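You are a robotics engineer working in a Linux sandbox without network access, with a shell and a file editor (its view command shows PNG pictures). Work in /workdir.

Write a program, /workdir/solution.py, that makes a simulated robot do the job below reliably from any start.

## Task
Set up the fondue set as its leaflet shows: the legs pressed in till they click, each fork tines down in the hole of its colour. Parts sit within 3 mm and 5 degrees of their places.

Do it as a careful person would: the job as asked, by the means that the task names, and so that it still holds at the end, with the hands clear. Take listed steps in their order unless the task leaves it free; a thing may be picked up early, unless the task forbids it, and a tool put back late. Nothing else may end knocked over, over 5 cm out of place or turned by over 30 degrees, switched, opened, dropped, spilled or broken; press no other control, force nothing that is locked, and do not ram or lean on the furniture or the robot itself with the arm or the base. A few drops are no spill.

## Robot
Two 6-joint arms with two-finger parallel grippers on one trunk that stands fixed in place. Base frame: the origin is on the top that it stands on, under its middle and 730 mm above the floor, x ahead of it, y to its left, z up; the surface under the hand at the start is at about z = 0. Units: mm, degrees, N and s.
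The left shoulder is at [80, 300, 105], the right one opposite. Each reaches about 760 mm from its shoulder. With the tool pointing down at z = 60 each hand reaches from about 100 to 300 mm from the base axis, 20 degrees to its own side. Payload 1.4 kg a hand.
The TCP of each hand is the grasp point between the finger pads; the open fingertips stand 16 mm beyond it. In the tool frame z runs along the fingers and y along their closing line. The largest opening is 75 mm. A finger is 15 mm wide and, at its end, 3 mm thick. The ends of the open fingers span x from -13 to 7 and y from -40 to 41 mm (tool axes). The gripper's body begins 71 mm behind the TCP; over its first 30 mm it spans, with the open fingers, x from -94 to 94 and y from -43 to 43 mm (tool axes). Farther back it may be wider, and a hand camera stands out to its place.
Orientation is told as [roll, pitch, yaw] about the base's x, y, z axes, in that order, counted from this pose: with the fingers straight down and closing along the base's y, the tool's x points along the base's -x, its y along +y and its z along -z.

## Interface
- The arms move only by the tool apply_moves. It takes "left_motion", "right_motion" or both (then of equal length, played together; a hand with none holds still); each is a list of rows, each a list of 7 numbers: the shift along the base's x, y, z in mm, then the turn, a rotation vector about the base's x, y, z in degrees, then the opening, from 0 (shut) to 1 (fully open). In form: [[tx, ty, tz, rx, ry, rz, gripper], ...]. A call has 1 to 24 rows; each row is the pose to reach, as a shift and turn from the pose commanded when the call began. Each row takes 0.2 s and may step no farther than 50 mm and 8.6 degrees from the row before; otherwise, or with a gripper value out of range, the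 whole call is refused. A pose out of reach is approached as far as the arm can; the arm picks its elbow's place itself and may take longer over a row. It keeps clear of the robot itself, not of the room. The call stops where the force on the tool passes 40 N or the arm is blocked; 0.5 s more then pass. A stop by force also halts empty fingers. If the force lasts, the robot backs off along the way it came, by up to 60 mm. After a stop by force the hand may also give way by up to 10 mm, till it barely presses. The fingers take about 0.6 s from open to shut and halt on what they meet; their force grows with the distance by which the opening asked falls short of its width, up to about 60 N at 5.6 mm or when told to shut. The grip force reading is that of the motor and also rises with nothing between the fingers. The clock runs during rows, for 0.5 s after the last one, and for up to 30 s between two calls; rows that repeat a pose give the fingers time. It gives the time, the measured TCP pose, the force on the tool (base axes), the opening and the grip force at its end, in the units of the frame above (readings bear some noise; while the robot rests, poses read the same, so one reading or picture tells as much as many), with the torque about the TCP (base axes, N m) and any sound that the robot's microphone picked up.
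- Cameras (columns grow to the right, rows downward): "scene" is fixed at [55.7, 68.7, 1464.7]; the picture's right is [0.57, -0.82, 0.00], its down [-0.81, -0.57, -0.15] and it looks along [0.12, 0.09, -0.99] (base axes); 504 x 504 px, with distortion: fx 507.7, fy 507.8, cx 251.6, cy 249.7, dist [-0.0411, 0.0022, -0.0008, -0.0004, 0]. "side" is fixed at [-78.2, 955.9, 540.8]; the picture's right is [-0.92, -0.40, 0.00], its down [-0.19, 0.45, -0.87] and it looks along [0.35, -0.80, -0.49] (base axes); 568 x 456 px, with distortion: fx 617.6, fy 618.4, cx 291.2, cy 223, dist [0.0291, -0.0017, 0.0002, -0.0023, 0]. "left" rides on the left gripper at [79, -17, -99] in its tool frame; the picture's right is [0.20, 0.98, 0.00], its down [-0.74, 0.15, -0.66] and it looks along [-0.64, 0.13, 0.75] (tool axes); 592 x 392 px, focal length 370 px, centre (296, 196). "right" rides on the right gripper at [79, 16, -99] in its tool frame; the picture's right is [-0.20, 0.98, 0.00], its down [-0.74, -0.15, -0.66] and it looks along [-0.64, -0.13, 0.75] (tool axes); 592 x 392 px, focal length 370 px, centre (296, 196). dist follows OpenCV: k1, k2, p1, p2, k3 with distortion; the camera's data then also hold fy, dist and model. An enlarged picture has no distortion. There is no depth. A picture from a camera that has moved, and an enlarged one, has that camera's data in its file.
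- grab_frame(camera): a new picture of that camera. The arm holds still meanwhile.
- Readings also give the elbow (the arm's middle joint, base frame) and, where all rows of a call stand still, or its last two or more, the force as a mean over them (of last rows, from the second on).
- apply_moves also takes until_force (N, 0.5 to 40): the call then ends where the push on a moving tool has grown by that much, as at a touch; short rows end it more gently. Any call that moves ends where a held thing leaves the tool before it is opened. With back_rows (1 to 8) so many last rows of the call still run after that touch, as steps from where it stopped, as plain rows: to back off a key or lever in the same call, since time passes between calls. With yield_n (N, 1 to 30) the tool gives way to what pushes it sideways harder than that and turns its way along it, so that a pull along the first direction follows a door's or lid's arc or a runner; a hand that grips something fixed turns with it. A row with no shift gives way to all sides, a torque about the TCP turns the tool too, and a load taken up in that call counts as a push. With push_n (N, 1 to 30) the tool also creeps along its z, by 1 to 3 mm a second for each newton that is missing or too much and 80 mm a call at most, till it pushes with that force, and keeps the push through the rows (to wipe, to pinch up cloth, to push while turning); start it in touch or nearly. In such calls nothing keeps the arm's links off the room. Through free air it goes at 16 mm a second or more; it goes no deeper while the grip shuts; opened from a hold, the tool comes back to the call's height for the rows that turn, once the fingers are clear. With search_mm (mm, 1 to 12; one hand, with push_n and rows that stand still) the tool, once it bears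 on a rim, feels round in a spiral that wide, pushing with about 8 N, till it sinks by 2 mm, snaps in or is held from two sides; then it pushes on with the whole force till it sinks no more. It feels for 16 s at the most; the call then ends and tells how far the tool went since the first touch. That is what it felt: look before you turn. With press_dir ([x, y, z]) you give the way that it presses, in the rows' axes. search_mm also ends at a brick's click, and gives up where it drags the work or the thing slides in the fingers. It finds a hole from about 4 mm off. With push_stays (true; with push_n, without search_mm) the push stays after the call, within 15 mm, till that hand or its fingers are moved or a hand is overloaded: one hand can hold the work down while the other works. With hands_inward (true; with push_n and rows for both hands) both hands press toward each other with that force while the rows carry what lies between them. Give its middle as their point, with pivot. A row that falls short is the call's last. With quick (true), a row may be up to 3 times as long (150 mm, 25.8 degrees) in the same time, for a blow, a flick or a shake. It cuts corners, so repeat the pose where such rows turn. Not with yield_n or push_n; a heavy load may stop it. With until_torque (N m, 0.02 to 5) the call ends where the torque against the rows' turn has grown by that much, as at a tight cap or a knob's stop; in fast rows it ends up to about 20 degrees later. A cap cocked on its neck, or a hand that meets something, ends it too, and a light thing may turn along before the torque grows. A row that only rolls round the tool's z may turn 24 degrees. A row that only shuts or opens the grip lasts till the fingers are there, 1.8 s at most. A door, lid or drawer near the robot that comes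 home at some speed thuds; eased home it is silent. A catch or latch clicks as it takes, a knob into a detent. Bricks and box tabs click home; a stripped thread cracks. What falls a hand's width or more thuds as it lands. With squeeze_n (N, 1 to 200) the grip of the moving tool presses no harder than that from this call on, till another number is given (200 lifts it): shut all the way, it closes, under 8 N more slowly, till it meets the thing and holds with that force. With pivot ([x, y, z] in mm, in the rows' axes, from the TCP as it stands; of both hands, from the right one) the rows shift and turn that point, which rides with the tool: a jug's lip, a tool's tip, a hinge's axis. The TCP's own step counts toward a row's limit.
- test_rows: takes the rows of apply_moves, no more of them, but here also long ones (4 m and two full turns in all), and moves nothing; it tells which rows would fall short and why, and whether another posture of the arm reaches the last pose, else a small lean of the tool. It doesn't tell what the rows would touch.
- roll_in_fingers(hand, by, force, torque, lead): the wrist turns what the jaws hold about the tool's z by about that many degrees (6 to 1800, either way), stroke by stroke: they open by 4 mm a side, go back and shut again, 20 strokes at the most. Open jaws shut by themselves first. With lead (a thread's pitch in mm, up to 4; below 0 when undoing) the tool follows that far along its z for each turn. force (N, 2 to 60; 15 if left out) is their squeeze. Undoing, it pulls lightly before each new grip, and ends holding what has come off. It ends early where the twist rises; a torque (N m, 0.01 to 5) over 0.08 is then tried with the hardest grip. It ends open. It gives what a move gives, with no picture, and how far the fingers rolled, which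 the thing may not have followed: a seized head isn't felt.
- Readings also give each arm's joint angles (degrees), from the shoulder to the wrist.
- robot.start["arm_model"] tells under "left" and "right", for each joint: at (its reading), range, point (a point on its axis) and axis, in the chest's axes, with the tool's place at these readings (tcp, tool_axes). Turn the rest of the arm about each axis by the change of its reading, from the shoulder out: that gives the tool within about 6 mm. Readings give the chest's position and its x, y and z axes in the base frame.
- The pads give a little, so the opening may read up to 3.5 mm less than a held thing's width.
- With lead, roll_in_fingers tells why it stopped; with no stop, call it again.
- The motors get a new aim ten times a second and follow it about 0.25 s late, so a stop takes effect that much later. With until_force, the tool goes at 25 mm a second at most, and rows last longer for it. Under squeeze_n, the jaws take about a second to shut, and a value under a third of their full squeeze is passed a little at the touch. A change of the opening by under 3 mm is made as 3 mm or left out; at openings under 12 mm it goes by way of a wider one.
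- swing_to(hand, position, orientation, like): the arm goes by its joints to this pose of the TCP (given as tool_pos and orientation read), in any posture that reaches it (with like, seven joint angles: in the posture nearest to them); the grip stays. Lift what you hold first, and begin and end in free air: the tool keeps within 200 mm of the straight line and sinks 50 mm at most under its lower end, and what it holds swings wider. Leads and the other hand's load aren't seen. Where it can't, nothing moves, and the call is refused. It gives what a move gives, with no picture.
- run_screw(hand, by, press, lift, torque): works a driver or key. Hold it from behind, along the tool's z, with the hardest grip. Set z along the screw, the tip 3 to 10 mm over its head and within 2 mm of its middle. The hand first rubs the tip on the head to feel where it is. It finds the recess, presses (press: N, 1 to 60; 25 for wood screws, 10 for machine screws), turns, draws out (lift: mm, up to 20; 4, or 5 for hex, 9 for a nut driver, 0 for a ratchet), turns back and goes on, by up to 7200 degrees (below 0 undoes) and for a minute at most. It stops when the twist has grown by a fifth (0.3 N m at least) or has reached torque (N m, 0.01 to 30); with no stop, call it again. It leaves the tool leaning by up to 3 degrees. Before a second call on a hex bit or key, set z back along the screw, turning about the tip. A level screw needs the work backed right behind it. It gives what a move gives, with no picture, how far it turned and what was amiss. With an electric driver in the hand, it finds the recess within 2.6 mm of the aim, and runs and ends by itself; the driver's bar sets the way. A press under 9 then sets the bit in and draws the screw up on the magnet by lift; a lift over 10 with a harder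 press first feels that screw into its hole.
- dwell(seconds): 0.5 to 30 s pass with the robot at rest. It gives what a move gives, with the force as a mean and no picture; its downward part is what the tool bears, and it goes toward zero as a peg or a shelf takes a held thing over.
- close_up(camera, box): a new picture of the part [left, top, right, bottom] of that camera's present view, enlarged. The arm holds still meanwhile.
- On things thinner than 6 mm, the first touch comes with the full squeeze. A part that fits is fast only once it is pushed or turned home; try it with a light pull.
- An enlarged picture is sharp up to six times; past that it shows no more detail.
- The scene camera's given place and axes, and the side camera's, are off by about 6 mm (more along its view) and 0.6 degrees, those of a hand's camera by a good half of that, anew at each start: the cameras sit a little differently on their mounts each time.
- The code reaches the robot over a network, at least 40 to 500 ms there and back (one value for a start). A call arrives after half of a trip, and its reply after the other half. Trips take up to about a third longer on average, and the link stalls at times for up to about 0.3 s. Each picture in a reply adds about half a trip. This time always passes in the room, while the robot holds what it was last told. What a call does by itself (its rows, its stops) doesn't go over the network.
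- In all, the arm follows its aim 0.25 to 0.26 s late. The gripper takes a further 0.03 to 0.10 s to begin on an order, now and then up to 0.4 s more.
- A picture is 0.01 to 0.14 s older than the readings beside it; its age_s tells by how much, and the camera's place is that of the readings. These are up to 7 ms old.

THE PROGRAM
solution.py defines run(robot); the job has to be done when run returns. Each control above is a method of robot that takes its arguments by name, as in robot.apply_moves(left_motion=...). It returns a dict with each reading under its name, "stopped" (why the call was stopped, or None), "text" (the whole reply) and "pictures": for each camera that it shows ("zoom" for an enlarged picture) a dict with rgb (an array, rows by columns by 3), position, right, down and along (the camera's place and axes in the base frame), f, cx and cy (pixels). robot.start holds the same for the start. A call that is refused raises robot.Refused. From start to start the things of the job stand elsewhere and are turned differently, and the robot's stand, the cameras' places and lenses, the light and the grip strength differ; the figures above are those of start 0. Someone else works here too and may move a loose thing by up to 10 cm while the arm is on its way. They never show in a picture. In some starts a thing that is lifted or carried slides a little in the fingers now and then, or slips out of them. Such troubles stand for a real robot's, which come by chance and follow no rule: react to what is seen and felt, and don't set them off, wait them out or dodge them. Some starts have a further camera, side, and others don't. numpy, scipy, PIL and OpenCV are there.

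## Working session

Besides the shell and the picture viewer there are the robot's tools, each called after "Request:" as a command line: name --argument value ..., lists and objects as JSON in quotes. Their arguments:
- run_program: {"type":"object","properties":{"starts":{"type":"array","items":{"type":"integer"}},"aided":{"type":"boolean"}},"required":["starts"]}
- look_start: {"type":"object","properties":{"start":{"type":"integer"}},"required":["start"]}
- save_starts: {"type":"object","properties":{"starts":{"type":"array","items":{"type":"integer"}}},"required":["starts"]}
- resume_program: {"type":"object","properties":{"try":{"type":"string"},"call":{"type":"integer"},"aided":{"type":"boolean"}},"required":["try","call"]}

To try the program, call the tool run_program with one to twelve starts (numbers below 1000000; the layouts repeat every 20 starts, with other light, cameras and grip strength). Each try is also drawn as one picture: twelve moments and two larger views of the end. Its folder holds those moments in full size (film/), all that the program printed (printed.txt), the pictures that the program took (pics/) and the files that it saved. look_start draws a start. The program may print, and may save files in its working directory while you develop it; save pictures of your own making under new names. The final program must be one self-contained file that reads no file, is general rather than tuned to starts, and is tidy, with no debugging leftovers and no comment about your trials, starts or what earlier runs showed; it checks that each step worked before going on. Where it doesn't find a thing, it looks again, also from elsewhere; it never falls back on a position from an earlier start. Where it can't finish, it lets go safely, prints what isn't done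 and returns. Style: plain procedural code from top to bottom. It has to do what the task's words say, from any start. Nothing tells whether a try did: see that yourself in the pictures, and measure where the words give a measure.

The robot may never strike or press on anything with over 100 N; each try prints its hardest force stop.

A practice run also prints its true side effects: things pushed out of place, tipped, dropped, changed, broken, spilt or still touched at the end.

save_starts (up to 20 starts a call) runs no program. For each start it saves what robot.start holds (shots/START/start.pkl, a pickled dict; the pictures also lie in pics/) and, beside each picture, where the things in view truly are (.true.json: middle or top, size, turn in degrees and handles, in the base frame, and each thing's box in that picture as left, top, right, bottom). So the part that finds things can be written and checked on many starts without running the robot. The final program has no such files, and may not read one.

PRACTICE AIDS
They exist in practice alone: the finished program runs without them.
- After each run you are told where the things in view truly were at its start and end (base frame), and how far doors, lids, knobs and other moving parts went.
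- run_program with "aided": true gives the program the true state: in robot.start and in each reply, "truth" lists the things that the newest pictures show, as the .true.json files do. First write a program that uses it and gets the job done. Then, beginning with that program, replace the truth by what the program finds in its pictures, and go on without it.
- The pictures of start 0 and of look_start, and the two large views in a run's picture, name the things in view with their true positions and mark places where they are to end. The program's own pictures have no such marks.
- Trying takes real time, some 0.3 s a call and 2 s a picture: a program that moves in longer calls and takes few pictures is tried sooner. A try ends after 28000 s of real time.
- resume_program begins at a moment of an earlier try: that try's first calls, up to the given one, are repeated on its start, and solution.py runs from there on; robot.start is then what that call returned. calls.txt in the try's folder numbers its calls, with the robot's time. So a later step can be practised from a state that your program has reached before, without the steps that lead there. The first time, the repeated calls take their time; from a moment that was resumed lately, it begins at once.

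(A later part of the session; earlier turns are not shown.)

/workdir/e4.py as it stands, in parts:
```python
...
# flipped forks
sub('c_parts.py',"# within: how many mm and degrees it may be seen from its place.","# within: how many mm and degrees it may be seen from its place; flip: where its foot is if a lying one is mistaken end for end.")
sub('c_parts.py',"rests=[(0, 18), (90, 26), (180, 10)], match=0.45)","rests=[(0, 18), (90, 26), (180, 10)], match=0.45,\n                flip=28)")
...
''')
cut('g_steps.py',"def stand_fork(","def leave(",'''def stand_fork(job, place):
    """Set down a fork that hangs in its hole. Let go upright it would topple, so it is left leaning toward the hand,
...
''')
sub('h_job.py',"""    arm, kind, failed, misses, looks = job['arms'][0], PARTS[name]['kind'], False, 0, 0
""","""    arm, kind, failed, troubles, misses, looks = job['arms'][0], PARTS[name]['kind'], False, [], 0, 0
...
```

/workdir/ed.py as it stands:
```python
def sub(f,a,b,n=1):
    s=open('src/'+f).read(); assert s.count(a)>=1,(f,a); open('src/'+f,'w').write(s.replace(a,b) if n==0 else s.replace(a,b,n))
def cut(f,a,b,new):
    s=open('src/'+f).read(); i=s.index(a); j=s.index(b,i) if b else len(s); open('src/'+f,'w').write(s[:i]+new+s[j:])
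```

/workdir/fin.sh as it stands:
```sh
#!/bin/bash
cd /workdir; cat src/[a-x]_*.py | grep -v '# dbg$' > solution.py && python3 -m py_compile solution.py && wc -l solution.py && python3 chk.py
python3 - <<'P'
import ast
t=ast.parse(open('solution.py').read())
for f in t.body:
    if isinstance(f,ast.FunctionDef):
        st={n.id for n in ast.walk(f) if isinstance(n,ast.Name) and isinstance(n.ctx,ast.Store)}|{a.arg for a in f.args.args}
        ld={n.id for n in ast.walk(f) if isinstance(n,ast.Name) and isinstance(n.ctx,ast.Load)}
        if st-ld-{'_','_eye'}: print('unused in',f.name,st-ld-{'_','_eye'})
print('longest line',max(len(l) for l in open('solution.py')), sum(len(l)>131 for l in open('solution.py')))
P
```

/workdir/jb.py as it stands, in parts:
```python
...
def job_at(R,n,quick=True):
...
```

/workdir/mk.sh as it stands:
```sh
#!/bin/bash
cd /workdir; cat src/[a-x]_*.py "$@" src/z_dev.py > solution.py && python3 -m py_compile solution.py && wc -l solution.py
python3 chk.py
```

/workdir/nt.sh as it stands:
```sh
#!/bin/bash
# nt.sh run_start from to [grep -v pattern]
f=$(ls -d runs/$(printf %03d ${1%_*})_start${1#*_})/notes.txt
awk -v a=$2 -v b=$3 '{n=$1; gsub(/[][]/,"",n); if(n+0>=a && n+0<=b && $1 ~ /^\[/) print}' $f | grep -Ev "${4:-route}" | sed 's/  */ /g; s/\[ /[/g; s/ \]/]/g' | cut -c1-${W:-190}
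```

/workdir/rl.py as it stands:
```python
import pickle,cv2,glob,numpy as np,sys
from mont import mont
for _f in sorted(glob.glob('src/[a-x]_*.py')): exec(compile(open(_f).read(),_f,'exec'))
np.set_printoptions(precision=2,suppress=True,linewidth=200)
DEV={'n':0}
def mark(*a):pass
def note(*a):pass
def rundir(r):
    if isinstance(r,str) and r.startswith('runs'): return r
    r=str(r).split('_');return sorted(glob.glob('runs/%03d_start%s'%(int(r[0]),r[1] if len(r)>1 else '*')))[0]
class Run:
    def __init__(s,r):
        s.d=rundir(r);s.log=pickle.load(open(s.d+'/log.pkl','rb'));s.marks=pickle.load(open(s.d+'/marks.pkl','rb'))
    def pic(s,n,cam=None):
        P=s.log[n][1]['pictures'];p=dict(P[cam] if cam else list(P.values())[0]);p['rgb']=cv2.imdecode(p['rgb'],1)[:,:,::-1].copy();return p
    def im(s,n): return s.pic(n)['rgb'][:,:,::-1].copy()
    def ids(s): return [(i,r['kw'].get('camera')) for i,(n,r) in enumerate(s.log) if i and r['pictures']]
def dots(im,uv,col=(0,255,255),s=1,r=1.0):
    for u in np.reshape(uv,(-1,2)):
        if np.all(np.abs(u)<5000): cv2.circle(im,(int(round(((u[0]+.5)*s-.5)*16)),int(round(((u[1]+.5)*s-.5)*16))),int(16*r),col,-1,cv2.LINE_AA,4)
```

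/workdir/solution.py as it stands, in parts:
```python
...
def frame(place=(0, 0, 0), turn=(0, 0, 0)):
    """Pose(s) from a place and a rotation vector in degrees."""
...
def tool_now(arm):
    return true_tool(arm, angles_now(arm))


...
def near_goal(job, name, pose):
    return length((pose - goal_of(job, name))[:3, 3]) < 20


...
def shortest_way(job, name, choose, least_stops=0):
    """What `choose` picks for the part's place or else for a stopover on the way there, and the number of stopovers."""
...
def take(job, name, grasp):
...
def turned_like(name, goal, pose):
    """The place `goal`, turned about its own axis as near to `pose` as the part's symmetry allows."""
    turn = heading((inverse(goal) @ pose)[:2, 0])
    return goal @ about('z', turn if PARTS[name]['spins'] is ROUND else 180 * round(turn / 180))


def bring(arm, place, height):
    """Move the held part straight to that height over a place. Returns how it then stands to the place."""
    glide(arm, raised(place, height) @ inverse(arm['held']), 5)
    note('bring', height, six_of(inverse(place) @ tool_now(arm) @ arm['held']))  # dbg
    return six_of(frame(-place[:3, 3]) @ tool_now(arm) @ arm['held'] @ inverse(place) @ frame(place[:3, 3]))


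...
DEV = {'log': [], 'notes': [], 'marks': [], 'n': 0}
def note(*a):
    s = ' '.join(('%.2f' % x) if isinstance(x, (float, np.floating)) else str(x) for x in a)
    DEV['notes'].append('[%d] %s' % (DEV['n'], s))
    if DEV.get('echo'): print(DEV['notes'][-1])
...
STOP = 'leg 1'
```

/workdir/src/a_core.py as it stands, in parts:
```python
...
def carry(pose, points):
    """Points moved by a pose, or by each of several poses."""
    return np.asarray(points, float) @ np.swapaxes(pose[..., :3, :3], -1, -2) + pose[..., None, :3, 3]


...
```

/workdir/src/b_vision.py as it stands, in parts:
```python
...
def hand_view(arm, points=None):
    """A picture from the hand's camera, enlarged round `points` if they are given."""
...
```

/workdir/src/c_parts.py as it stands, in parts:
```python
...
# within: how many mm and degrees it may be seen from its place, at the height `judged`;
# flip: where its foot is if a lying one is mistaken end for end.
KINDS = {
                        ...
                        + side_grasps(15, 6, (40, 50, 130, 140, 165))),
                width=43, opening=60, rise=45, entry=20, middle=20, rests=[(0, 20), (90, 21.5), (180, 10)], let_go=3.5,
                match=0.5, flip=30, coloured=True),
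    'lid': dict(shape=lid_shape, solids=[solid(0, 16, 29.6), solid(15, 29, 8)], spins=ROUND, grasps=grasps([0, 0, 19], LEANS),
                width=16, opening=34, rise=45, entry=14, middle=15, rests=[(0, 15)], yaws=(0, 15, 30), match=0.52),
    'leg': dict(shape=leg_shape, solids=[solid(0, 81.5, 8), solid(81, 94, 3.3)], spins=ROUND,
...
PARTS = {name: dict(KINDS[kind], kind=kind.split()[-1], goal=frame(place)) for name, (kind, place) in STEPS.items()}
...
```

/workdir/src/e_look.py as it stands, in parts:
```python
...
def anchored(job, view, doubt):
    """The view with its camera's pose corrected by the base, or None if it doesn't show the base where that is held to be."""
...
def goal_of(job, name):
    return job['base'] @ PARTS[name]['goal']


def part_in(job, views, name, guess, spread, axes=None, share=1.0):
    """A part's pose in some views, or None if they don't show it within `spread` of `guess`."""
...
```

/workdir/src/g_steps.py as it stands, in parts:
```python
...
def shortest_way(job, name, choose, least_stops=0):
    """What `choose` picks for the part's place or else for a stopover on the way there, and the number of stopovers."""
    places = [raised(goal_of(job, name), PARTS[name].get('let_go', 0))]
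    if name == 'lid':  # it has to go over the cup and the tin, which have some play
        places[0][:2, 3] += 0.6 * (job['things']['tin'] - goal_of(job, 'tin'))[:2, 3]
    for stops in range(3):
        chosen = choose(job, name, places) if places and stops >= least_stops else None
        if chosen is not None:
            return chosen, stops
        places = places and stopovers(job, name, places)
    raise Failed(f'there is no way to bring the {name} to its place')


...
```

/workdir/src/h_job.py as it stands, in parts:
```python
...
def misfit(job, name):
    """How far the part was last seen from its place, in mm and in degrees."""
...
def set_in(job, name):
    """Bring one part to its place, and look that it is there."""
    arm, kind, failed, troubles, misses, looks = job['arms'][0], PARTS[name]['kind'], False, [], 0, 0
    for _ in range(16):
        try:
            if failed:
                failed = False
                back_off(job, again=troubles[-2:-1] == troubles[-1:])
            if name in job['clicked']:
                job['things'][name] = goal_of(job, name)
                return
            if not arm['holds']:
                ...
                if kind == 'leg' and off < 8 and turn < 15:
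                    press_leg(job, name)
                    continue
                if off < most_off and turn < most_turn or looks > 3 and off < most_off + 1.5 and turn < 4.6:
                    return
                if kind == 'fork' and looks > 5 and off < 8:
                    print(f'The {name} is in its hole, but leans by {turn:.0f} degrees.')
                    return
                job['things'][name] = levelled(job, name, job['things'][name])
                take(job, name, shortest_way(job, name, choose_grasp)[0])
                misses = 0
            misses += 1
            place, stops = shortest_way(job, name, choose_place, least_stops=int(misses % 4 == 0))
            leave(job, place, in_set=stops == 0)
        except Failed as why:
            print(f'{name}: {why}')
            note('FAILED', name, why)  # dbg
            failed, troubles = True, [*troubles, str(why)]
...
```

```bash
cd /workdir && cat > t40.py <<'E'
from jb import *
import json,io,contextlib,jb,t11,rl
R=Run('31_135')
with contextlib.redirect_stdout(io.StringIO()): job=job_at(R,130)
arm=job['arms'][0];job['things']['cup']=goal_of(job,'cup')
def load(n):
    p=json.load(open('runs/030_start135/pics/%03d_left.json'%n));p['rgb']=cv2.imread('runs/030_start135/pics/%03d_left.png'%n)[:,:,::-1].copy();return p
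def V(n):
    class F:
        start=job['robot'].start
        def dwell(s,seconds):pass
        def grab_frame(s,camera): return {'pictures':{camera:load(n)}}
    arm['robot']=F();arm['reply']=dict(arm['reply'],left_width=55);return hand_view(arm)
for name,pairs in (('cup',[(138,142)]),('tin',[(177,180),(194,198),(213,216),(231,235),(250,253)])):
  for p in pairs:
    job['things'].pop(name,None)
    vs=[anchored(job,V(n),2) for n in p];g=goal_of(job,name)
    pose=part_in(job,[v for v in vs if v],name,g,[12,12,10,18,18,0]);job['things'][name]=pose
    print(name,p,[v is not None for v in vs],np.array(misfit(job,name)),carry(pose,[[0,0,20]])[0]-carry(g,[[0,0,20]])[0])
E
python3 t40.py; W=150 ./nt.sh 31_135 118 143 'route|viewp|play|evid'
```

```text
base 0.8663366336633663 [-2.41  0.15  0.27  0.18  0.08  0.43]
base 0.8872549019607843 [-0.65  1.22  0.33  0.19 -0.03 -0.04]
part cup 2 0.8780177530033889 [-0.45 -1.99 -0.3  -2.29  1.5  -0.  ] [375.38 304.88  27.02]
in place? cup [-0.71 -2.39 -0.29] [-2.29  1.5   0.03]
cup (138, 142) [True, True] [2.51 2.73] [-0.39 -1.91 -0.31]
base 0.8489583333333334 [ 0.15  1.18 -0.5   0.22 -0.14  0.38]
base 0.9607843137254902 [-0.67 -0.18 -0.31  0.3  -0.14  0.1 ]
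part tin 2 0.7588723643492699 [  0.48  -3.74   4.55 -12.94  -0.88   0.  ] [377.08 299.38  36.76]
in place? tin [ 0.48 -3.74  4.55] [-12.94  -0.83  -0.09]
tin (177, 180) [True, True] [ 5.91 12.97] [ 0.48 -3.74  4.55]
base 0.8541666666666666 [ 0.21  0.16 -0.22  0.29 -0.14  0.1 ]
base 0.9452054794520548 [-1.4   0.06 -0.76  0.35 -0.2   0.27]
part tin 2 0.7617493650572527 [  0.72  -3.21   4.33 -12.71  -2.26   0.  ] [377.8  299.98  36.53]
in place? tin [ 0.72 -3.21  4.33] [-12.72  -2.2   -0.25]
tin (194, 198) [True, True] [ 5.44 12.91] [ 0.72 -3.21  4.33]
base 0.8397790055248618 [ 0.46  1.66  0.04  0.31 -0.09  0.46]
base 0.9586206896551724 [-0.3   0.08  0.03  0.44 -0.32  0.31]
part tin 2 0.7976835014033762 [  0.32  -1.8    3.71 -10.75  -0.83  -0.  ] [376.9  302.06  35.76]
in place? tin [ 0.32 -1.8   3.71] [-10.75  -0.79  -0.07]
tin (213, 216) [True, True] [ 4.13 10.78] [ 0.32 -1.8   3.71]
base 0.8677248677248677 [ 0.14  1.03 -0.46  0.31 -0.13  0.27]
base 0.9395973154362416 [-0.95 -0.56 -0.54  0.29 -0.05  0.02]
part tin 2 0.8179181103689217 [  0.09  -1.24   3.89 -10.59  -0.5   -0.  ] [376.57 302.68  35.93]
in place? tin [ 0.09 -1.24  3.89] [-10.59  -0.47  -0.04]
tin (231, 235) [True, True] [ 4.08 10.6 ] [ 0.09 -1.24  3.89]
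base 0.9035532994923858 [ 0.71  1.13 -0.37  0.21 -0.12  0.32]
base 0.958041958041958 [-1.32 -0.23 -0.76  0.27 -0.   -0.  ]
part tin 2 0.7961721958620067 [-0.26  1.42  0.12 -0.36  0.73 -0.  ] [375.79 308.89  31.82]
in place? tin [-0.26  1.42  0.12] [-0.36  0.73  0.  ]
tin (250, 253) [True, True] [1.45 0.81] [-0.26  1.42  0.12]
[121] held tin near [0.41 -0. 0.31 -0.18 -0.1 -0.] gain 1.00 [0.4 -0.01 0.31 -0.22 -0.1 0.03]
[121] place tin 36 0.99 [376.3 307.59 35.2 0. 0. 0.15]
[124] held tin near [0.09 0. -0.1 0.09 -0.08 0.] gain 1.00 [0.11 0.01 -0.13 0.15 -0.09 0.01]
[125] bring 28 [0.6 0.51 28.08 0.23 -0.02 0.09]
[127] held tin near [0.16 -0. -0.2 0.13 0.12 -0.] gain 1.00 [0.15 0. -0.18 0.17 0.11 0.01]
[127] base 0.84 [-1.22 1.24 -0.57 0.07 0. 0.09]
[128] bring 23 [-0.57 -0.56 22.94 0.17 0.07 -0.]
[129] bring 23 [0.2 0.25 23.14 0.17 -0.03 -0.]
[131] bring 13 [-0.24 -0.01 12.97 -0.23 -0.12 0.1]
[132] bring -2 [-0.3 0.21 -1.12 -0.24 -0.22 0.09]
[133] bring -1 [0.04 0.41 -0.92 -0.23 -0.12 0.1]
[142] base 0.92 [0.42 0.51 0.06 0.25 -0.1 0.1]
[142] base 0.98 [-0.33 -0.29 -0.29 0.18 -0.28 -0.02]
[142] part tin 2 0.87 [1.91 -3.63 -2.08 -0.03 0.52 0.] [376.85 305.56 31.64]
[142] in place? tin [0.68 -1.96 -0.07] [-0.2 0.4 0.]
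```

```bash
cd /workdir && python3 - <<'E'
import cv2,numpy as np
ims=[]
for n,(x,y) in ((138,(300,100)),(142,(295,110)),(167,(295,100)),(177,(295,115)),(180,(300,120)),(235,(300,110)),(250,(295,115)),(253,(300,110))):
    im=cv2.imread('runs/030_start135/pics/%03d_left.png'%n)[max(y-95,0):max(y-95,0)+190,x-95:x+95];im=cv2.resize(im,None,fx=2.2,fy=2.2,interpolation=cv2.INTER_CUBIC);cv2.putText(im,str(n),(3,16),0,0.6,(0,255,255),1);ims.append(im)
cv2.imwrite('v/a.png',np.vstack([np.hstack(ims[:4]),np.hstack(ims[4:])]))
E
sed -n 88,150p runs/030_start135/calls.txt | awk '{printf "%s %s %s; ", $1,$2,substr($4,1,5)}'
```

```text
88 232.9 apply; 89 235.0 apply; 90 236.3 dwell; 91 236.5 grab_; 92 240.1 apply; 93 241.3 dwell; 94 241.6 grab_; 95 243.8 apply; 96 245.1 dwell; 97 245.4 grab_; 98 251.3 apply; 99 252.6 dwell; 100 252.8 grab_; 101 258.6 apply; 102 259.8 dwell; 103 260.1 grab_; 104 264.6 apply; 105 266.6 apply; 106 267.8 apply; 107 269.4 apply; 108 270.6 apply; 109 272.4 apply; 110 274.3 apply; 111 278.4 apply; 112 279.6 dwell; 113 279.9 grab_; 114 283.8 apply; 115 285.0 dwell; 116 285.3 grab_; 117 289.5 apply; 118 290.8 dwell; 119 291.1 grab_; 120 295.1 apply; 121 296.3 dwell; 122 296.6 grab_; 123 300.3 apply; 124 301.5 dwell; 125 301.8 grab_; 126 304.2 apply; 127 305.4 dwell; 128 305.7 grab_; 129 308.0 apply; 130 309.8 apply; 131 312.0 apply; 132 313.3 dwell; 133 313.6 grab_; 134 317.4 apply; 135 318.7 dwell; 136 319.0 grab_; 137 321.1 apply; 138 322.4 dwell; 139 322.7 grab_; 140 324.4 apply; 141 326.0 apply; 142 327.8 apply; 143 329.0 apply; 144 330.4 apply; 145 332.4 apply; 146 335.6 apply; 147 336.8 dwell; 148 337.1 grab_; 149 342.4 apply; 150 343.7 dwell; 
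```

View /workdir/v/a.png

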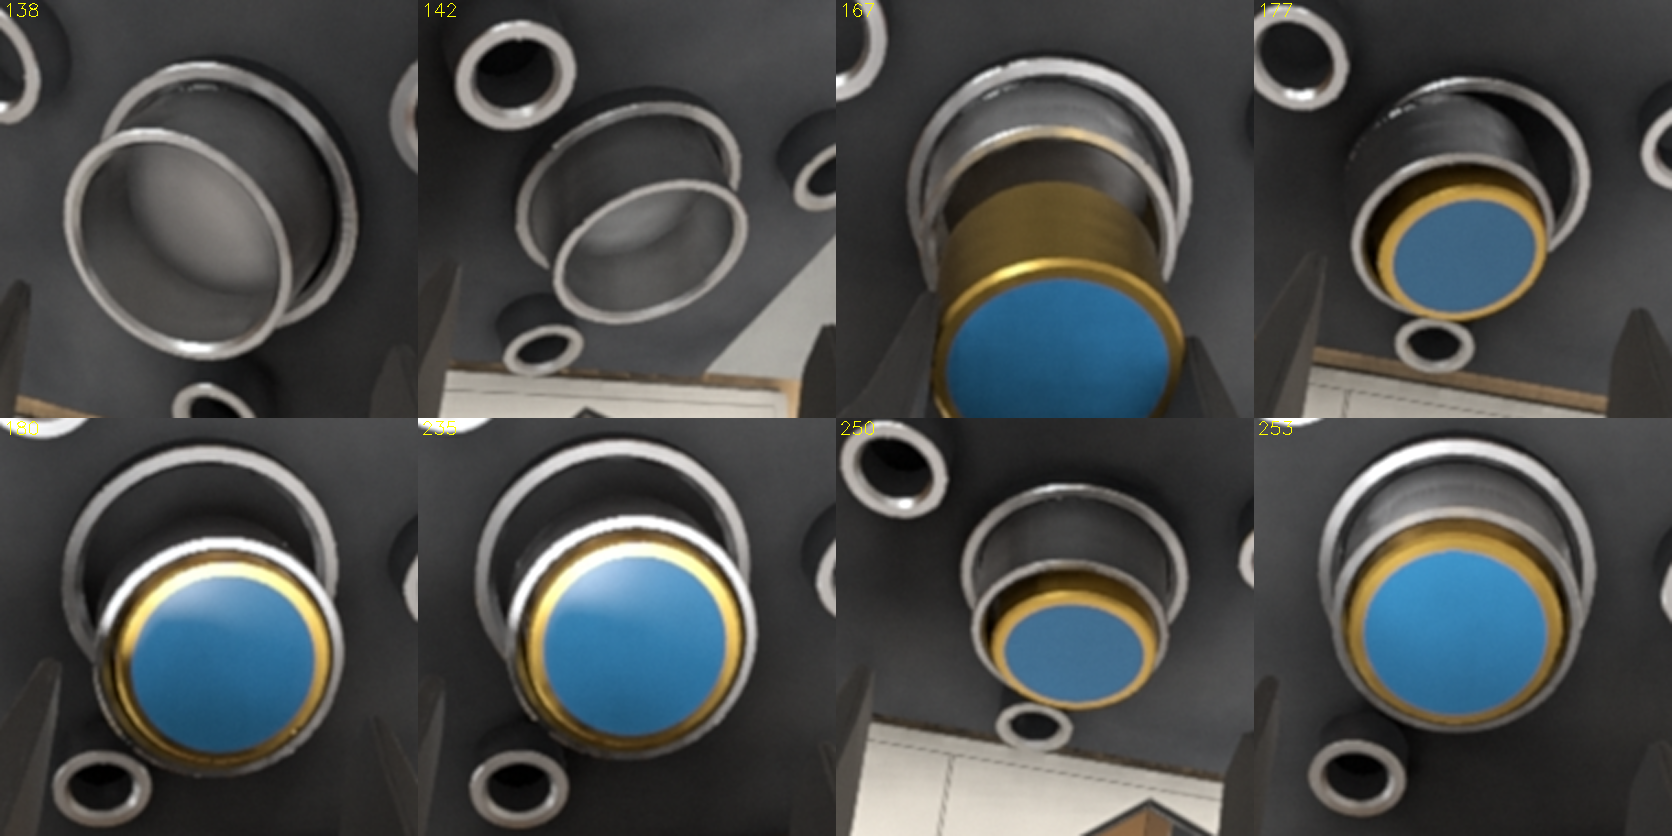

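```bash
cd /workdir && cp -r src src_bak9 && python3 - <<'E'
from ed import *
sub('c_parts.py',"let_go=3.5,\n                match=0.5, flip=30, coloured=True),","let_go=5.5,\n                match=0.5, flip=30, coloured=True, follows='cup'),")
sub('c_parts.py',"yaws=(0, 15, 30), match=0.52),","yaws=(0, 15, 30), match=0.52,\n                follows='tin'),")
sub('c_parts.py',"# flip: where its foot is if a lying one is mistaken end for end.","# flip: where its foot is if a lying one is mistaken end for end; follows: the part, with some play, that it has to fit.")
sub('g_steps.py',"""    if name == 'lid':  # it has to go over the cup and the tin, which have some play
        places[0][:2, 3] += 0.6 * (job['things']['tin'] - goal_of(job, 'tin'))[:2, 3]
""","""    mate = PARTS[name].get('follows')
    if mate:
        places[0][:2, 3] += 0.6 * (job['things'][mate] - goal_of(job, mate))[:2, 3]
""")
sub('h_job.py',"""                    return
                job['things'][name] = levelled""","""                    return
                if name == 'tin' and off < 12 and tries % 3 == 1:  # the cup may have shifted, with the tin in it
                    set_in(job, 'cup')
                    continue
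                job['things'][name] = levelled""")
sub('h_job.py',"    for _ in range(16):","    for tries in range(16):")
E
sed -n '/^def set_in/,/^def clear_hands/p' src/h_job.py | head -45
```

```text
def set_in(job, name):
    """Bring one part to its place, and look that it is there."""
    arm, kind, failed, troubles, misses, looks = job['arms'][0], PARTS[name]['kind'], False, [], 0, 0
    for tries in range(16):
        try:
            if failed:
                failed = False
                back_off(job, again=troubles[-2:-1] == troubles[-1:])
            if name in job['clicked']:
                job['things'][name] = goal_of(job, name)
                return
            if not arm['holds']:
                if not locate(job, name):
                    break
                off, turn = misfit(job, name)
                most_off, most_turn = PARTS[name].get('within', (3, 5))
                looks += off < 8
                if kind == 'leg' and off < 8 and turn < 15:
                    press_leg(job, name)
                    continue
                if off < most_off and turn < most_turn or looks > 3 and off < most_off + 1.5 and turn < 4.6:
                    return
                if kind == 'fork' and looks > 5 and off < 8:
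                    print(f'The {name} is in its hole, but leans by {turn:.0f} degrees.')
                    return
                if name == 'tin' and off < 12 and tries % 3 == 1:  # the cup may have shifted, with the tin in it
                    set_in(job, 'cup')
                    continue
                job['things'][name] = levelled(job, name, job['things'][name])
                take(job, name, shortest_way(job, name, choose_grasp)[0])
                misses = 0
            misses += 1
            place, stops = shortest_way(job, name, choose_place, least_stops=int(misses % 4 == 0))
            leave(job, place, in_set=stops == 0)
        except Failed as why:
            print(f'{name}: {why}')
            note('FAILED', name, why)  # dbg
            failed, troubles = True, [*troubles, str(why)]
            if troubles[-3:] == [str(why)] * 3 and name in job['things'] and not near_goal(job, name, job['things'][name]):
                dismiss(job, name, job['things'][name])
                troubles = []
            if arm['lost']:
                job['last'][name], arm['lost'] = tool_now(arm)[:3, 3], False
                if length((tool_now(arm) @ arm['held'] - goal_of(job, name))[:2, 3]) < 45:
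                    job['things'][name] = goal_of(job, name)  # it may have dropped right into its place
```

```bash
cd /workdir && python3 - <<'E'
from ed import *
sub('h_job.py',"if name == 'tin' and off < 12 and tries % 3 == 1:","if name == 'tin' and off < 20 and tries % 3 == 1:")
E
./mk.sh && cat > cock_hook.txt <<'E'

_let_go = let_go
def let_go(job):
    arm = job['arms'][0]
    name = arm['holds']
    _let_go(job)
    if name == 'tin' and not DEV.get('cocked') and near_goal(job, 'tin', job['things']['tin']):
        DEV['cocked'] = True
        goal = goal_of(job, 'cup')
        grasp = shortest_way(job, 'cup', choose_grasp)[0]
        take(job, 'cup', grasp)
        place = turned_like('cup', goal, tool_now(arm) @ arm['held'])
        a = job['arms'][0]['reply']['clock'] * 7
        place = frame([7 * np.cos(a), 7 * np.sin(a), 8]) @ place
        bring(arm, place, 10); bring(arm, place, 0)
        _let_go(job)
        job['things']['cup'] = goal
        job['upset'].discard('cup')
        note('COCKED')
E
(cat cock_hook.txt stop_hook.txt; echo "STOP = 'leg 1'") >> solution.py
```

```text
1792 solution.py
unused: []
```

Request:
run_program --starts '[135,101,102,108]' --aided true

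```text
start 135: the program ran to its end; ended at 516 s after 263 calls; force stops 0; side effects: none; picture: runs/032_start135/film.png
truly, at the start (base frame, mm): burner cup middle [228.0, 415.0, 24.0], turned 135.0 degrees; fuel tin middle [220.0, 295.0, 25.0], turned -90.0 degrees; burner lid middle [147.0, 200.0, 23.0], turned 59.0 degrees; pot ring middle [425.0, 45.0, 16.0], turned -90.0 degrees; fondue pot middle [393.0, 534.0, 41.0], turned 14.0 degrees; fondue fork middle [261.0, 31.0, 27.0], turned -90.0 degrees; fondue fork middle [261.0, 115.0, 27.0], turned -90.0 degrees; fondue fork middle [261.0, -11.0, 27.0], turned -90.0 degrees; fondue fork middle [261.0, 73.0, 27.0], turned -90.0 degrees; stand leg middle [185.0, 580.0, 60.0], turned -90.0 degrees; stand leg middle [185.0, 530.0, 60.0], turned -90.0 degrees; stand leg middle [185.0, 480.0, 60.0], turned -90.0 degrees; fondue base middle [384.0, 290.0, 45.0], turned -90.0 degrees; grey work board middle [320.0, 290.0, 16.0], turned -90.0 degrees; teal t-shirt middle [338.0, -161.0, 32.0], its own corners (two of the hem, then the upper outer ends) [[259.0, -165.0, 1.0], [331.0, -157.0, 1.0], [387.0, -259.0, 1.0], [283.0, -84.0, 1.0]], the middle of its top edge [422.0, -183.0, 5.0], 20% lying open; fondue set leaflet middle [595.0, 290.0, 133.0], turned -90.0 degrees
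truly, at the end (base frame, mm): burner cup middle [381.0, 315.0, 42.0], turned 107.0 degrees; fuel tin middle [380.0, 313.0, 47.0], turned -97.0 degrees; burner lid middle [380.0, 314.0, 64.0], turned 84.0 degrees; pot ring middle [425.0, 45.0, 16.0], turned -90.0 degrees; fondue pot middle [393.0, 534.0, 41.0], turned 15.0 degrees; fondue fork middle [261.0, 31.0, 27.0], turned -90.0 degrees; fondue fork middle [261.0, 115.0, 27.0], turned -90.0 degrees; fondue fork middle [261.0, -11.0, 27.0], turned -90.0 degrees; fondue fork middle [261.0, 73.0, 27.0], turned -90.0 degrees; stand leg middle [185.0, 580.0, 60.0], turned -90.0 degrees; stand leg middle [185.0, 530.0, 60.0], turned -90.0 degrees; stand leg middle [185.0, 480.0, 60.0], turned -90.0 degrees; grey work board middle [320.0, 290.0, 16.0], turned -90.0 degrees; fondue base middle [384.0, 290.0, 45.0], turned -90.0 degrees; teal t-shirt middle [338.0, -161.0, 32.0], its own corners (two of the hem, then the upper outer ends) [[259.0, -165.0, 1.0], [331.0, -157.0, 1.0], [387.0, -259.0, 1.0], [283.0, -84.0, 1.0]], the middle of its top edge [422.0, -183.0, 5.0], 20% lying open; fondue set leaflet middle [595.0, 290.0, 133.0], turned -90.0 degrees
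ok cup 125 292.4; ok tin 224 449.6; ok lid 262 510.8; Stopped: dev stop. Not done: leg 1, leg 2, leg 3, ring, pot, red fork, yellow fork, green fork, blue fork.

start 101: the program ran to its end; ended at 470 s after 269 calls; force stops 0; side effects: none; picture: runs/032_start101/film.png
truly, at the start (base frame, mm): burner cup middle [293.0, -94.0, 24.0], turned 178.0 degrees; fuel tin middle [148.0, -270.0, 15.0], turned -175.0 degrees; burner lid middle [157.0, -349.0, 15.0], turned -95.0 degrees; pot ring middle [475.0, -405.0, 16.0], turned -90.0 degrees; fondue pot middle [400.0, 86.0, 41.0], turned 17.0 degrees; fondue fork middle [311.0, -419.0, 27.0], turned -90.0 degrees; fondue fork middle [311.0, -335.0, 27.0], turned -90.0 degrees; fondue fork middle [311.0, -461.0, 27.0], turned -90.0 degrees; fondue fork middle [311.0, -377.0, 27.0], turned -90.0 degrees; stand leg middle [235.0, 130.0, 60.0], turned -90.0 degrees; stand leg middle [235.0, 80.0, 60.0], turned -90.0 degrees; stand leg middle [235.0, 30.0, 60.0], turned -90.0 degrees; red napkin middle [365.0, 348.0, 17.0], its own corners [[344.0, 452.0, 1.0], [272.0, 335.0, 5.0], [356.0, 204.0, 26.0], [467.0, 404.0, 1.0]], 35% lying open; fondue base middle [434.0, -160.0, 45.0], turned -90.0 degrees; grey work board middle [370.0, -160.0, 16.0], turned -90.0 degrees; fondue set leaflet middle [649.0, -201.0, 133.0], turned -90.0 degrees
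truly, at the end (base frame, mm): burner cup middle [431.0, -134.0, 42.0], turned 149.0 degrees; fuel tin middle [431.0, -134.0, 47.0], turned -52.0 degrees; burner lid middle [432.0, -133.0, 64.0], turned 70.0 degrees; pot ring middle [475.0, -405.0, 16.0], turned -90.0 degrees; fondue pot middle [400.0, 86.0, 41.0], turned 17.0 degrees; fondue fork middle [311.0, -419.0, 27.0], turned -90.0 degrees; fondue fork middle [311.0, -335.0, 27.0], turned -90.0 degrees; fondue fork middle [311.0, -461.0, 27.0], turned -90.0 degrees; fondue fork middle [311.0, -377.0, 27.0], turned -90.0 degrees; stand leg middle [235.0, 130.0, 60.0], turned -90.0 degrees; stand leg middle [235.0, 80.0, 60.0], turned -90.0 degrees; stand leg middle [235.0, 30.0, 60.0], turned -90.0 degrees; red napkin middle [365.0, 348.0, 17.0], its own corners [[344.0, 452.0, 1.0], [272.0, 335.0, 5.0], [356.0, 204.0, 26.0], [467.0, 404.0, 1.0]], 35% lying open; grey work board middle [370.0, -160.0, 16.0], turned -90.0 degrees; fondue base middle [434.0, -160.0, 45.0], turned -90.0 degrees; teal t-shirt middle [388.0, -611.0, 32.0], its own corners (two of the hem, then the upper outer ends) [[309.0, -615.0, 1.0], [381.0, -607.0, 1.0], [437.0, -709.0, 1.0], [333.0, -534.0, 1.0]], the middle of its top edge [472.0, -633.0, 5.0], 20% lying open
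ok cup 103 215.6; ok tin 230 403.4; ok lid 268 465.5; Stopped: dev stop. Not done: leg 1, leg 2, leg 3, ring, pot, red fork, yellow fork, green fork, blue fork.

start 102: the program ran to its end; ended at 437 s after 228 calls; force stops 0; side effects: none; picture: runs/032_start102/film.png
truly, at the start (base frame, mm): burner cup middle [249.0, 325.0, 24.0], turned 17.0 degrees; fuel tin middle [115.0, 147.0, 15.0], turned -111.0 degrees; burner lid middle [240.0, 149.0, 25.0], turned -105.0 degrees; pot ring middle [425.0, -5.0, 16.0], turned -90.0 degrees; fondue pot middle [327.0, 472.0, 41.0], turned 20.0 degrees; fondue fork middle [261.0, -19.0, 27.0], turned -90.0 degrees; fondue fork middle [261.0, 65.0, 27.0], turned -90.0 degrees; fondue fork middle [261.0, -61.0, 27.0], turned -90.0 degrees; fondue fork middle [261.0, 23.0, 27.0], turned -90.0 degrees; stand leg middle [185.0, 530.0, 60.0], turned -90.0 degrees; stand leg middle [185.0, 480.0, 60.0], turned -90.0 degrees; stand leg middle [185.0, 430.0, 60.0], turned -90.0 degrees; fondue base middle [384.0, 240.0, 45.0], turned -90.0 degrees; teal t-shirt middle [338.0, -211.0, 32.0], its own corners (two of the hem, then the upper outer ends) [[259.0, -215.0, 1.0], [331.0, -207.0, 1.0], [387.0, -309.0, 1.0], [283.0, -134.0, 1.0]], the middle of its top edge [422.0, -233.0, 5.0], 20% lying open; grey work board middle [320.0, 240.0, 16.0], turned -90.0 degrees; fondue set leaflet middle [595.0, 240.0, 133.0], turned -90.0 degrees
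truly, at the end (base frame, mm): burner cup middle [379.0, 264.0, 42.0], turned -4.0 degrees; fuel tin middle [379.0, 263.0, 47.0], turned -77.0 degrees; burner lid middle [380.0, 264.0, 64.0], turned -65.0 degrees; pot ring middle [425.0, -5.0, 16.0], turned -90.0 degrees; fondue pot middle [327.0, 472.0, 41.0], turned 20.0 degrees; fondue fork middle [261.0, -19.0, 27.0], turned -90.0 degrees; fondue fork middle [261.0, 65.0, 27.0], turned -90.0 degrees; fondue fork middle [261.0, -61.0, 27.0], turned -90.0 degrees; fondue fork middle [261.0, 23.0, 27.0], turned -90.0 degrees; stand leg middle [185.0, 530.0, 60.0], turned -90.0 degrees; stand leg middle [185.0, 480.0, 60.0], turned -90.0 degrees; stand leg middle [185.0, 430.0, 60.0], turned -90.0 degrees; teal t-shirt middle [338.0, -211.0, 32.0], its own corners (two of the hem, then the upper outer ends) [[259.0, -215.0, 1.0], [331.0, -207.0, 1.0], [387.0, -309.0, 1.0], [283.0, -134.0, 1.0]], the middle of its top edge [422.0, -233.0, 5.0], 20% lying open; grey work board middle [320.0, 240.0, 16.0], turned -90.0 degrees; fondue base middle [384.0, 240.0, 45.0], turned -90.0 degrees; fondue set leaflet middle [595.0, 240.0, 133.0], turned -90.0 degrees
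ok cup 94 217.3; ok tin 190 371.5; ok lid 227 430.1; Stopped: dev stop. Not done: leg 1, leg 2, leg 3, ring, pot, red fork, yellow fork, green fork, blue fork.

start 108: the program ran to its end; ended at 425 s after 222 calls; force stops 0; side effects: none; picture: runs/032_start108/film.png
truly, at the start (base frame, mm): burner cup middle [170.0, 76.0, 14.0], turned -19.0 degrees; fuel tin middle [164.0, 156.0, 15.0], turned -108.0 degrees; burner lid middle [280.0, 160.0, 25.0], turned -155.0 degrees; pot ring middle [475.0, -5.0, 16.0], turned -90.0 degrees; fondue pot middle [395.0, 501.0, 41.0], turned 151.0 degrees; fondue fork middle [311.0, -19.0, 27.0], turned -90.0 degrees; fondue fork middle [311.0, 65.0, 27.0], turned -90.0 degrees; fondue fork middle [311.0, -61.0, 27.0], turned -90.0 degrees; fondue fork middle [311.0, 23.0, 27.0], turned -90.0 degrees; stand leg middle [235.0, 530.0, 60.0], turned -90.0 degrees; stand leg middle [235.0, 480.0, 60.0], turned -90.0 degrees; stand leg middle [235.0, 430.0, 60.0], turned -90.0 degrees; fondue base middle [434.0, 240.0, 45.0], turned -90.0 degrees; grey work board middle [370.0, 240.0, 16.0], turned -90.0 degrees; teal t-shirt middle [388.0, -211.0, 32.0], its own corners (two of the hem, then the upper outer ends) [[309.0, -215.0, 1.0], [381.0, -207.0, 1.0], [437.0, -309.0, 1.0], [333.0, -134.0, 1.0]], the middle of its top edge [472.0, -233.0, 5.0], 20% lying open; fondue set leaflet middle [645.0, 240.0, 133.0], turned -90.0 degrees
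truly, at the end (base frame, mm): burner cup middle [430.0, 265.0, 42.0], turned 48.0 degrees; fuel tin middle [429.0, 265.0, 47.0], turned -54.0 degrees; burner lid middle [430.0, 264.0, 64.0], turned -120.0 degrees; pot ring middle [475.0, -5.0, 16.0], turned -90.0 degrees; fondue pot middle [395.0, 501.0, 41.0], turned 151.0 degrees; fondue fork middle [311.0, -19.0, 27.0], turned -90.0 degrees; fondue fork middle [311.0, 65.0, 27.0], turned -90.0 degrees; fondue fork middle [311.0, -61.0, 27.0], turned -90.0 degrees; fondue fork middle [311.0, 23.0, 27.0], turned -90.0 degrees; stand leg middle [235.0, 530.0, 60.0], turned -90.0 degrees; stand leg middle [235.0, 480.0, 60.0], turned -90.0 degrees; stand leg middle [235.0, 430.0, 60.0], turned -90.0 degrees; grey work board middle [370.0, 240.0, 16.0], turned -90.0 degrees; teal t-shirt middle [388.0, -211.0, 32.0], its own corners (two of the hem, then the upper outer ends) [[309.0, -215.0, 1.0], [381.0, -207.0, 1.0], [437.0, -309.0, 1.0], [333.0, -134.0, 1.0]], the middle of its top edge [472.0, -233.0, 5.0], 20% lying open; fondue base middle [434.0, 240.0, 45.0], turned -90.0 degrees; fondue set leaflet middle [645.0, 240.0, 133.0], turned -90.0 degrees
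ok cup 89 203.0; ok tin 184 357.4; ok lid 221 417.4; Stopped: dev stop. Not done: leg 1, leg 2, leg 3, ring, pot, red fork, yellow fork, green fork, blue fork.
```

```bash
cd /workdir && for r in 135 101 102 108; do echo == $r; grep -E "COCKED|in place\? (cup|tin|lid)|FAILED|grasp (cup|tin)" runs/032_start$r/notes.txt | sed 's/  */ /g; s/\[ /[/g' | cut -c1-90 | awk '{printf "%s; ", $0} END {print ""}'; done; tail -5 solution.py; ls final_v*
```

```text
== 135
[95] in place? cup [-87.59 138.87 -16.77] [-3.32 -0.12 -0. ]; [95] grasp cup [3, 0] 0.99 0.99; [125] in place? cup [0.49 -2.15 -0.31] [-1.55 -1.74 -0.02]; [131] in place? tin [-163.8 -21.35 -21.11] [0.58 0.62 -0. ]; [131] grasp tin [0, 0] 0.98 0.99; [160] grasp cup [3, 0] 0.99 0.99; [176] COCKED; [182] in place? tin [1.11 -0.74 3.06] [4.18 -7.84 0.29]; [188] in place? cup [4.14 1.8 4.68] [2.64 -8.23 0.19]; [188] grasp cup [0, 0] 0.99 0.99; [218] in place? cup [0.95 -1.5 -0.38] [-2.46 -0.28 -0.01]; [224] in place? tin [0.2 -1.69 -0.07] [-0.15 0.42 0. ]; [230] in place? lid [-235.63 -116.42 -39.5 ] [-4.51 -15.46 -0.61]; [262] in place? lid [0.57 -0.47 -0.74] [-0.22 -0.1 -0. ]; 
== 101
[64] in place? cup [-139.54 39.9 -16.76] [-0.85 2.88 0.02]; [64] grasp cup [4, 0] 0.99 0.99; [103] in place? cup [-0.33 0.48 -1.19] [-0.5 0.91 0. ]; [132] in place? tin [-284.74 -133.51 -29.41] [0.17 0.27 -0. ]; [132] grasp tin [34, 10] 0.71 0.78; [166] grasp cup [4, 0] 0.99 0.99; [182] COCKED; [188] in place? tin [-0.95 0.71 2.75] [2.95 5.36 -0.14]; [194] in place? cup [1.36 -2.2 2.25] [-5.96 -3.18 -0.17]; [194] grasp cup [2, 0] 0.99 0.99; [224] in place? cup [1.03 0.75 0.36] [-0.22 -0.97 -0. ]; [230] in place? tin [1.11 0.89 0.08] [0.17 -0.13 0. ]; [236] in place? lid [-275.26 -213.1 -50.36] [0.5 0.73 -0. ]; [268] in place? lid [1.77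 1.66 -0.84] [0.02 0.11 -0. ]; 
== 102
[64] in place? cup [-131.44 59.21 -18.47] [-2.04 0.68 0.01]; [64] grasp cup [0, 0] 0.99 1.00; [94] in place? cup [-1.22 0.07 -0.38] [1.42 1.49 -0.02]; [100] in place? tin [-265.89 -117.14 -31.59] [-0.03 0.02 0. ]; [100] grasp tin [30, 0] 0.95 1.00; [125] grasp cup [0, 0] 0.99 1.00; [141] COCKED; [147] in place? tin [0.41 0.62 3.52] [-0.8 -9.14 -0.06]; [153] in place? cup [3.61 4.12 4.04] [7.27 -7.52 0.48]; [153] grasp cup [0, 0] 0.95 1.00; [183] in place? cup [-0.52 -1.27 0.74] [-0.48 -1.03 -0. ]; [190] in place? tin [-1.39 -1.91 0.03] [0.18 0.78 -0. ]; [197] in place? lid [-140.75 -116.24 -40.31] [-0.18 0.11 0. ]; [227] in place? lid [-0.48 -0.7 -0.49] [-0.16 0.16 0. ]; 
== 108
[59] in place? cup [-263.66 -184.65 -27.64] [2.3 -0.51 0.01]; [59] grasp cup [29, 0] 0.99 0.99; [89] in place? cup [-1.66 0.14 -0.5 ] [1.54 0.07 -0. ]; [95] in place? tin [-268.18 -104.83 -30.96] [0.56 0.43 -0. ]; [95] grasp tin [31, 0] 0.98 0.99; [120] grasp cup [29, 0] 0.99 0.99; [136] COCKED; [142] in place? tin [0.44 -0.09 3.31] [-5.38 -7.01 -0.33]; [148] in place? cup [4.69 0.1 4.62] [-0.75 -9.81 -0.06]; [148] grasp cup [35, 0] 0.99 0.99; [178] in place? cup [0.13 -0.06 0.67] [-0.93 -1.03 -0.01]; [184] in place? tin [-1.6 -0.32 0.12] [-0.1 0.04 0. ]; [190] in place? lid [-151.96 -103.4 -38.71] [0.11 0.46 -0. ]; [221] in place? lid [-0.35 -0.4 -0.6 ] [0.08 0.21 -0. ]; 
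_set_in = set_in
def set_in(job, name):
    if name == STOP: raise Failed('dev stop')
    _set_in(job, name)
STOP = 'leg 1'
final_v1.py
```

```bash
cd /workdir && for p in cup tin lid ring pot; do grep -h "in place? $p" runs/0{19,20,21,24,25,26,29,31,32}_*/notes.txt | sed 's/  */ /g; s/\[ /[/g' | python3 -c "
import sys,re,numpy as np
A=np.array([[float(x) for x in re.findall(r'-?\d+\.\d*',l)] for l in sys.stdin]);A=A[np.linalg.norm(A[:,:3],axis=1)<3.6]
np.set_printoptions(precision=1,suppress=True,linewidth=200);d=np.sort(np.linalg.norm(A[:,:3],axis=1));print('$p',len(A),'mean',A.mean(0)[:3],'median',np.median(d).round(1),'top',d[-9:])"; done
```

```text
cup 58 mean [-0.5 -0.1 -0.4] median 1.6 top [2.  2.  2.2 2.2 2.3 2.3 2.4 2.6 3.4]
tin 55 mean [0.2 0.  0.2] median 1.1 top [2.1 2.3 2.4 2.7 3.  3.  3.3 3.3 3.6]
lid 45 mean [ 0.2  0.1 -0.6] median 1.0 top [1.4 1.5 1.5 1.5 1.6 1.7 1.7 1.8 2.6]
ring 36 mean [ 0.4 -0.2 -0.7] median 1.4 top [1.8 1.9 1.9 1.9 2.1 2.2 2.4 2.4 3.2]
pot 42 mean [ 0.8  0.2 -1.1] median 1.9 top [2.6 2.6 2.6 2.7 2.8 3.  3.  3.1 3.4]
```

```bash
cd /workdir && python3 - <<'E'
from ed import *
sub('c_parts.py',"                follows='tin'),","                within=(2.4, 5), follows='tin'),")
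E
./fin.sh; cp solution.py final_v2.py; md5sum solution.py; diff final_v1.py final_v2.py | grep '^>' | cut -c1-140; grep -c "dbg\|STOP\|DEV" solution.py
```

```text
1719 solution.py
unused: ['run']
longest line 131 0
4622a933f110636cc3d3cb88cba09dd2  solution.py
> # flip: where its foot is if a lying one is mistaken end for end; follows: the part, with some play, that it has to fit.
>                 width=43, opening=60, rise=45, entry=20, middle=20, rests=[(0, 20), (90, 21.5), (180, 10)], let_go=5.5,
>                 match=0.5, flip=30, coloured=True, follows='cup'),
>                 width=16, opening=34, rise=45, entry=14, middle=15, rests=[(0, 15)], yaws=(0, 15, 30), match=0.52,
>                 within=(2.4, 5), follows='tin'),
>     mate = PARTS[name].get('follows')
>     if mate:
>         places[0][:2, 3] += 0.6 * (job['things'][mate] - goal_of(job, mate))[:2, 3]
>     for tries in range(16):
>                 if name == 'tin' and off < 20 and tries % 3 == 1:  # the cup may have shifted, with the tin in it
>                     set_in(job, 'cup')
>                     continue
0
```

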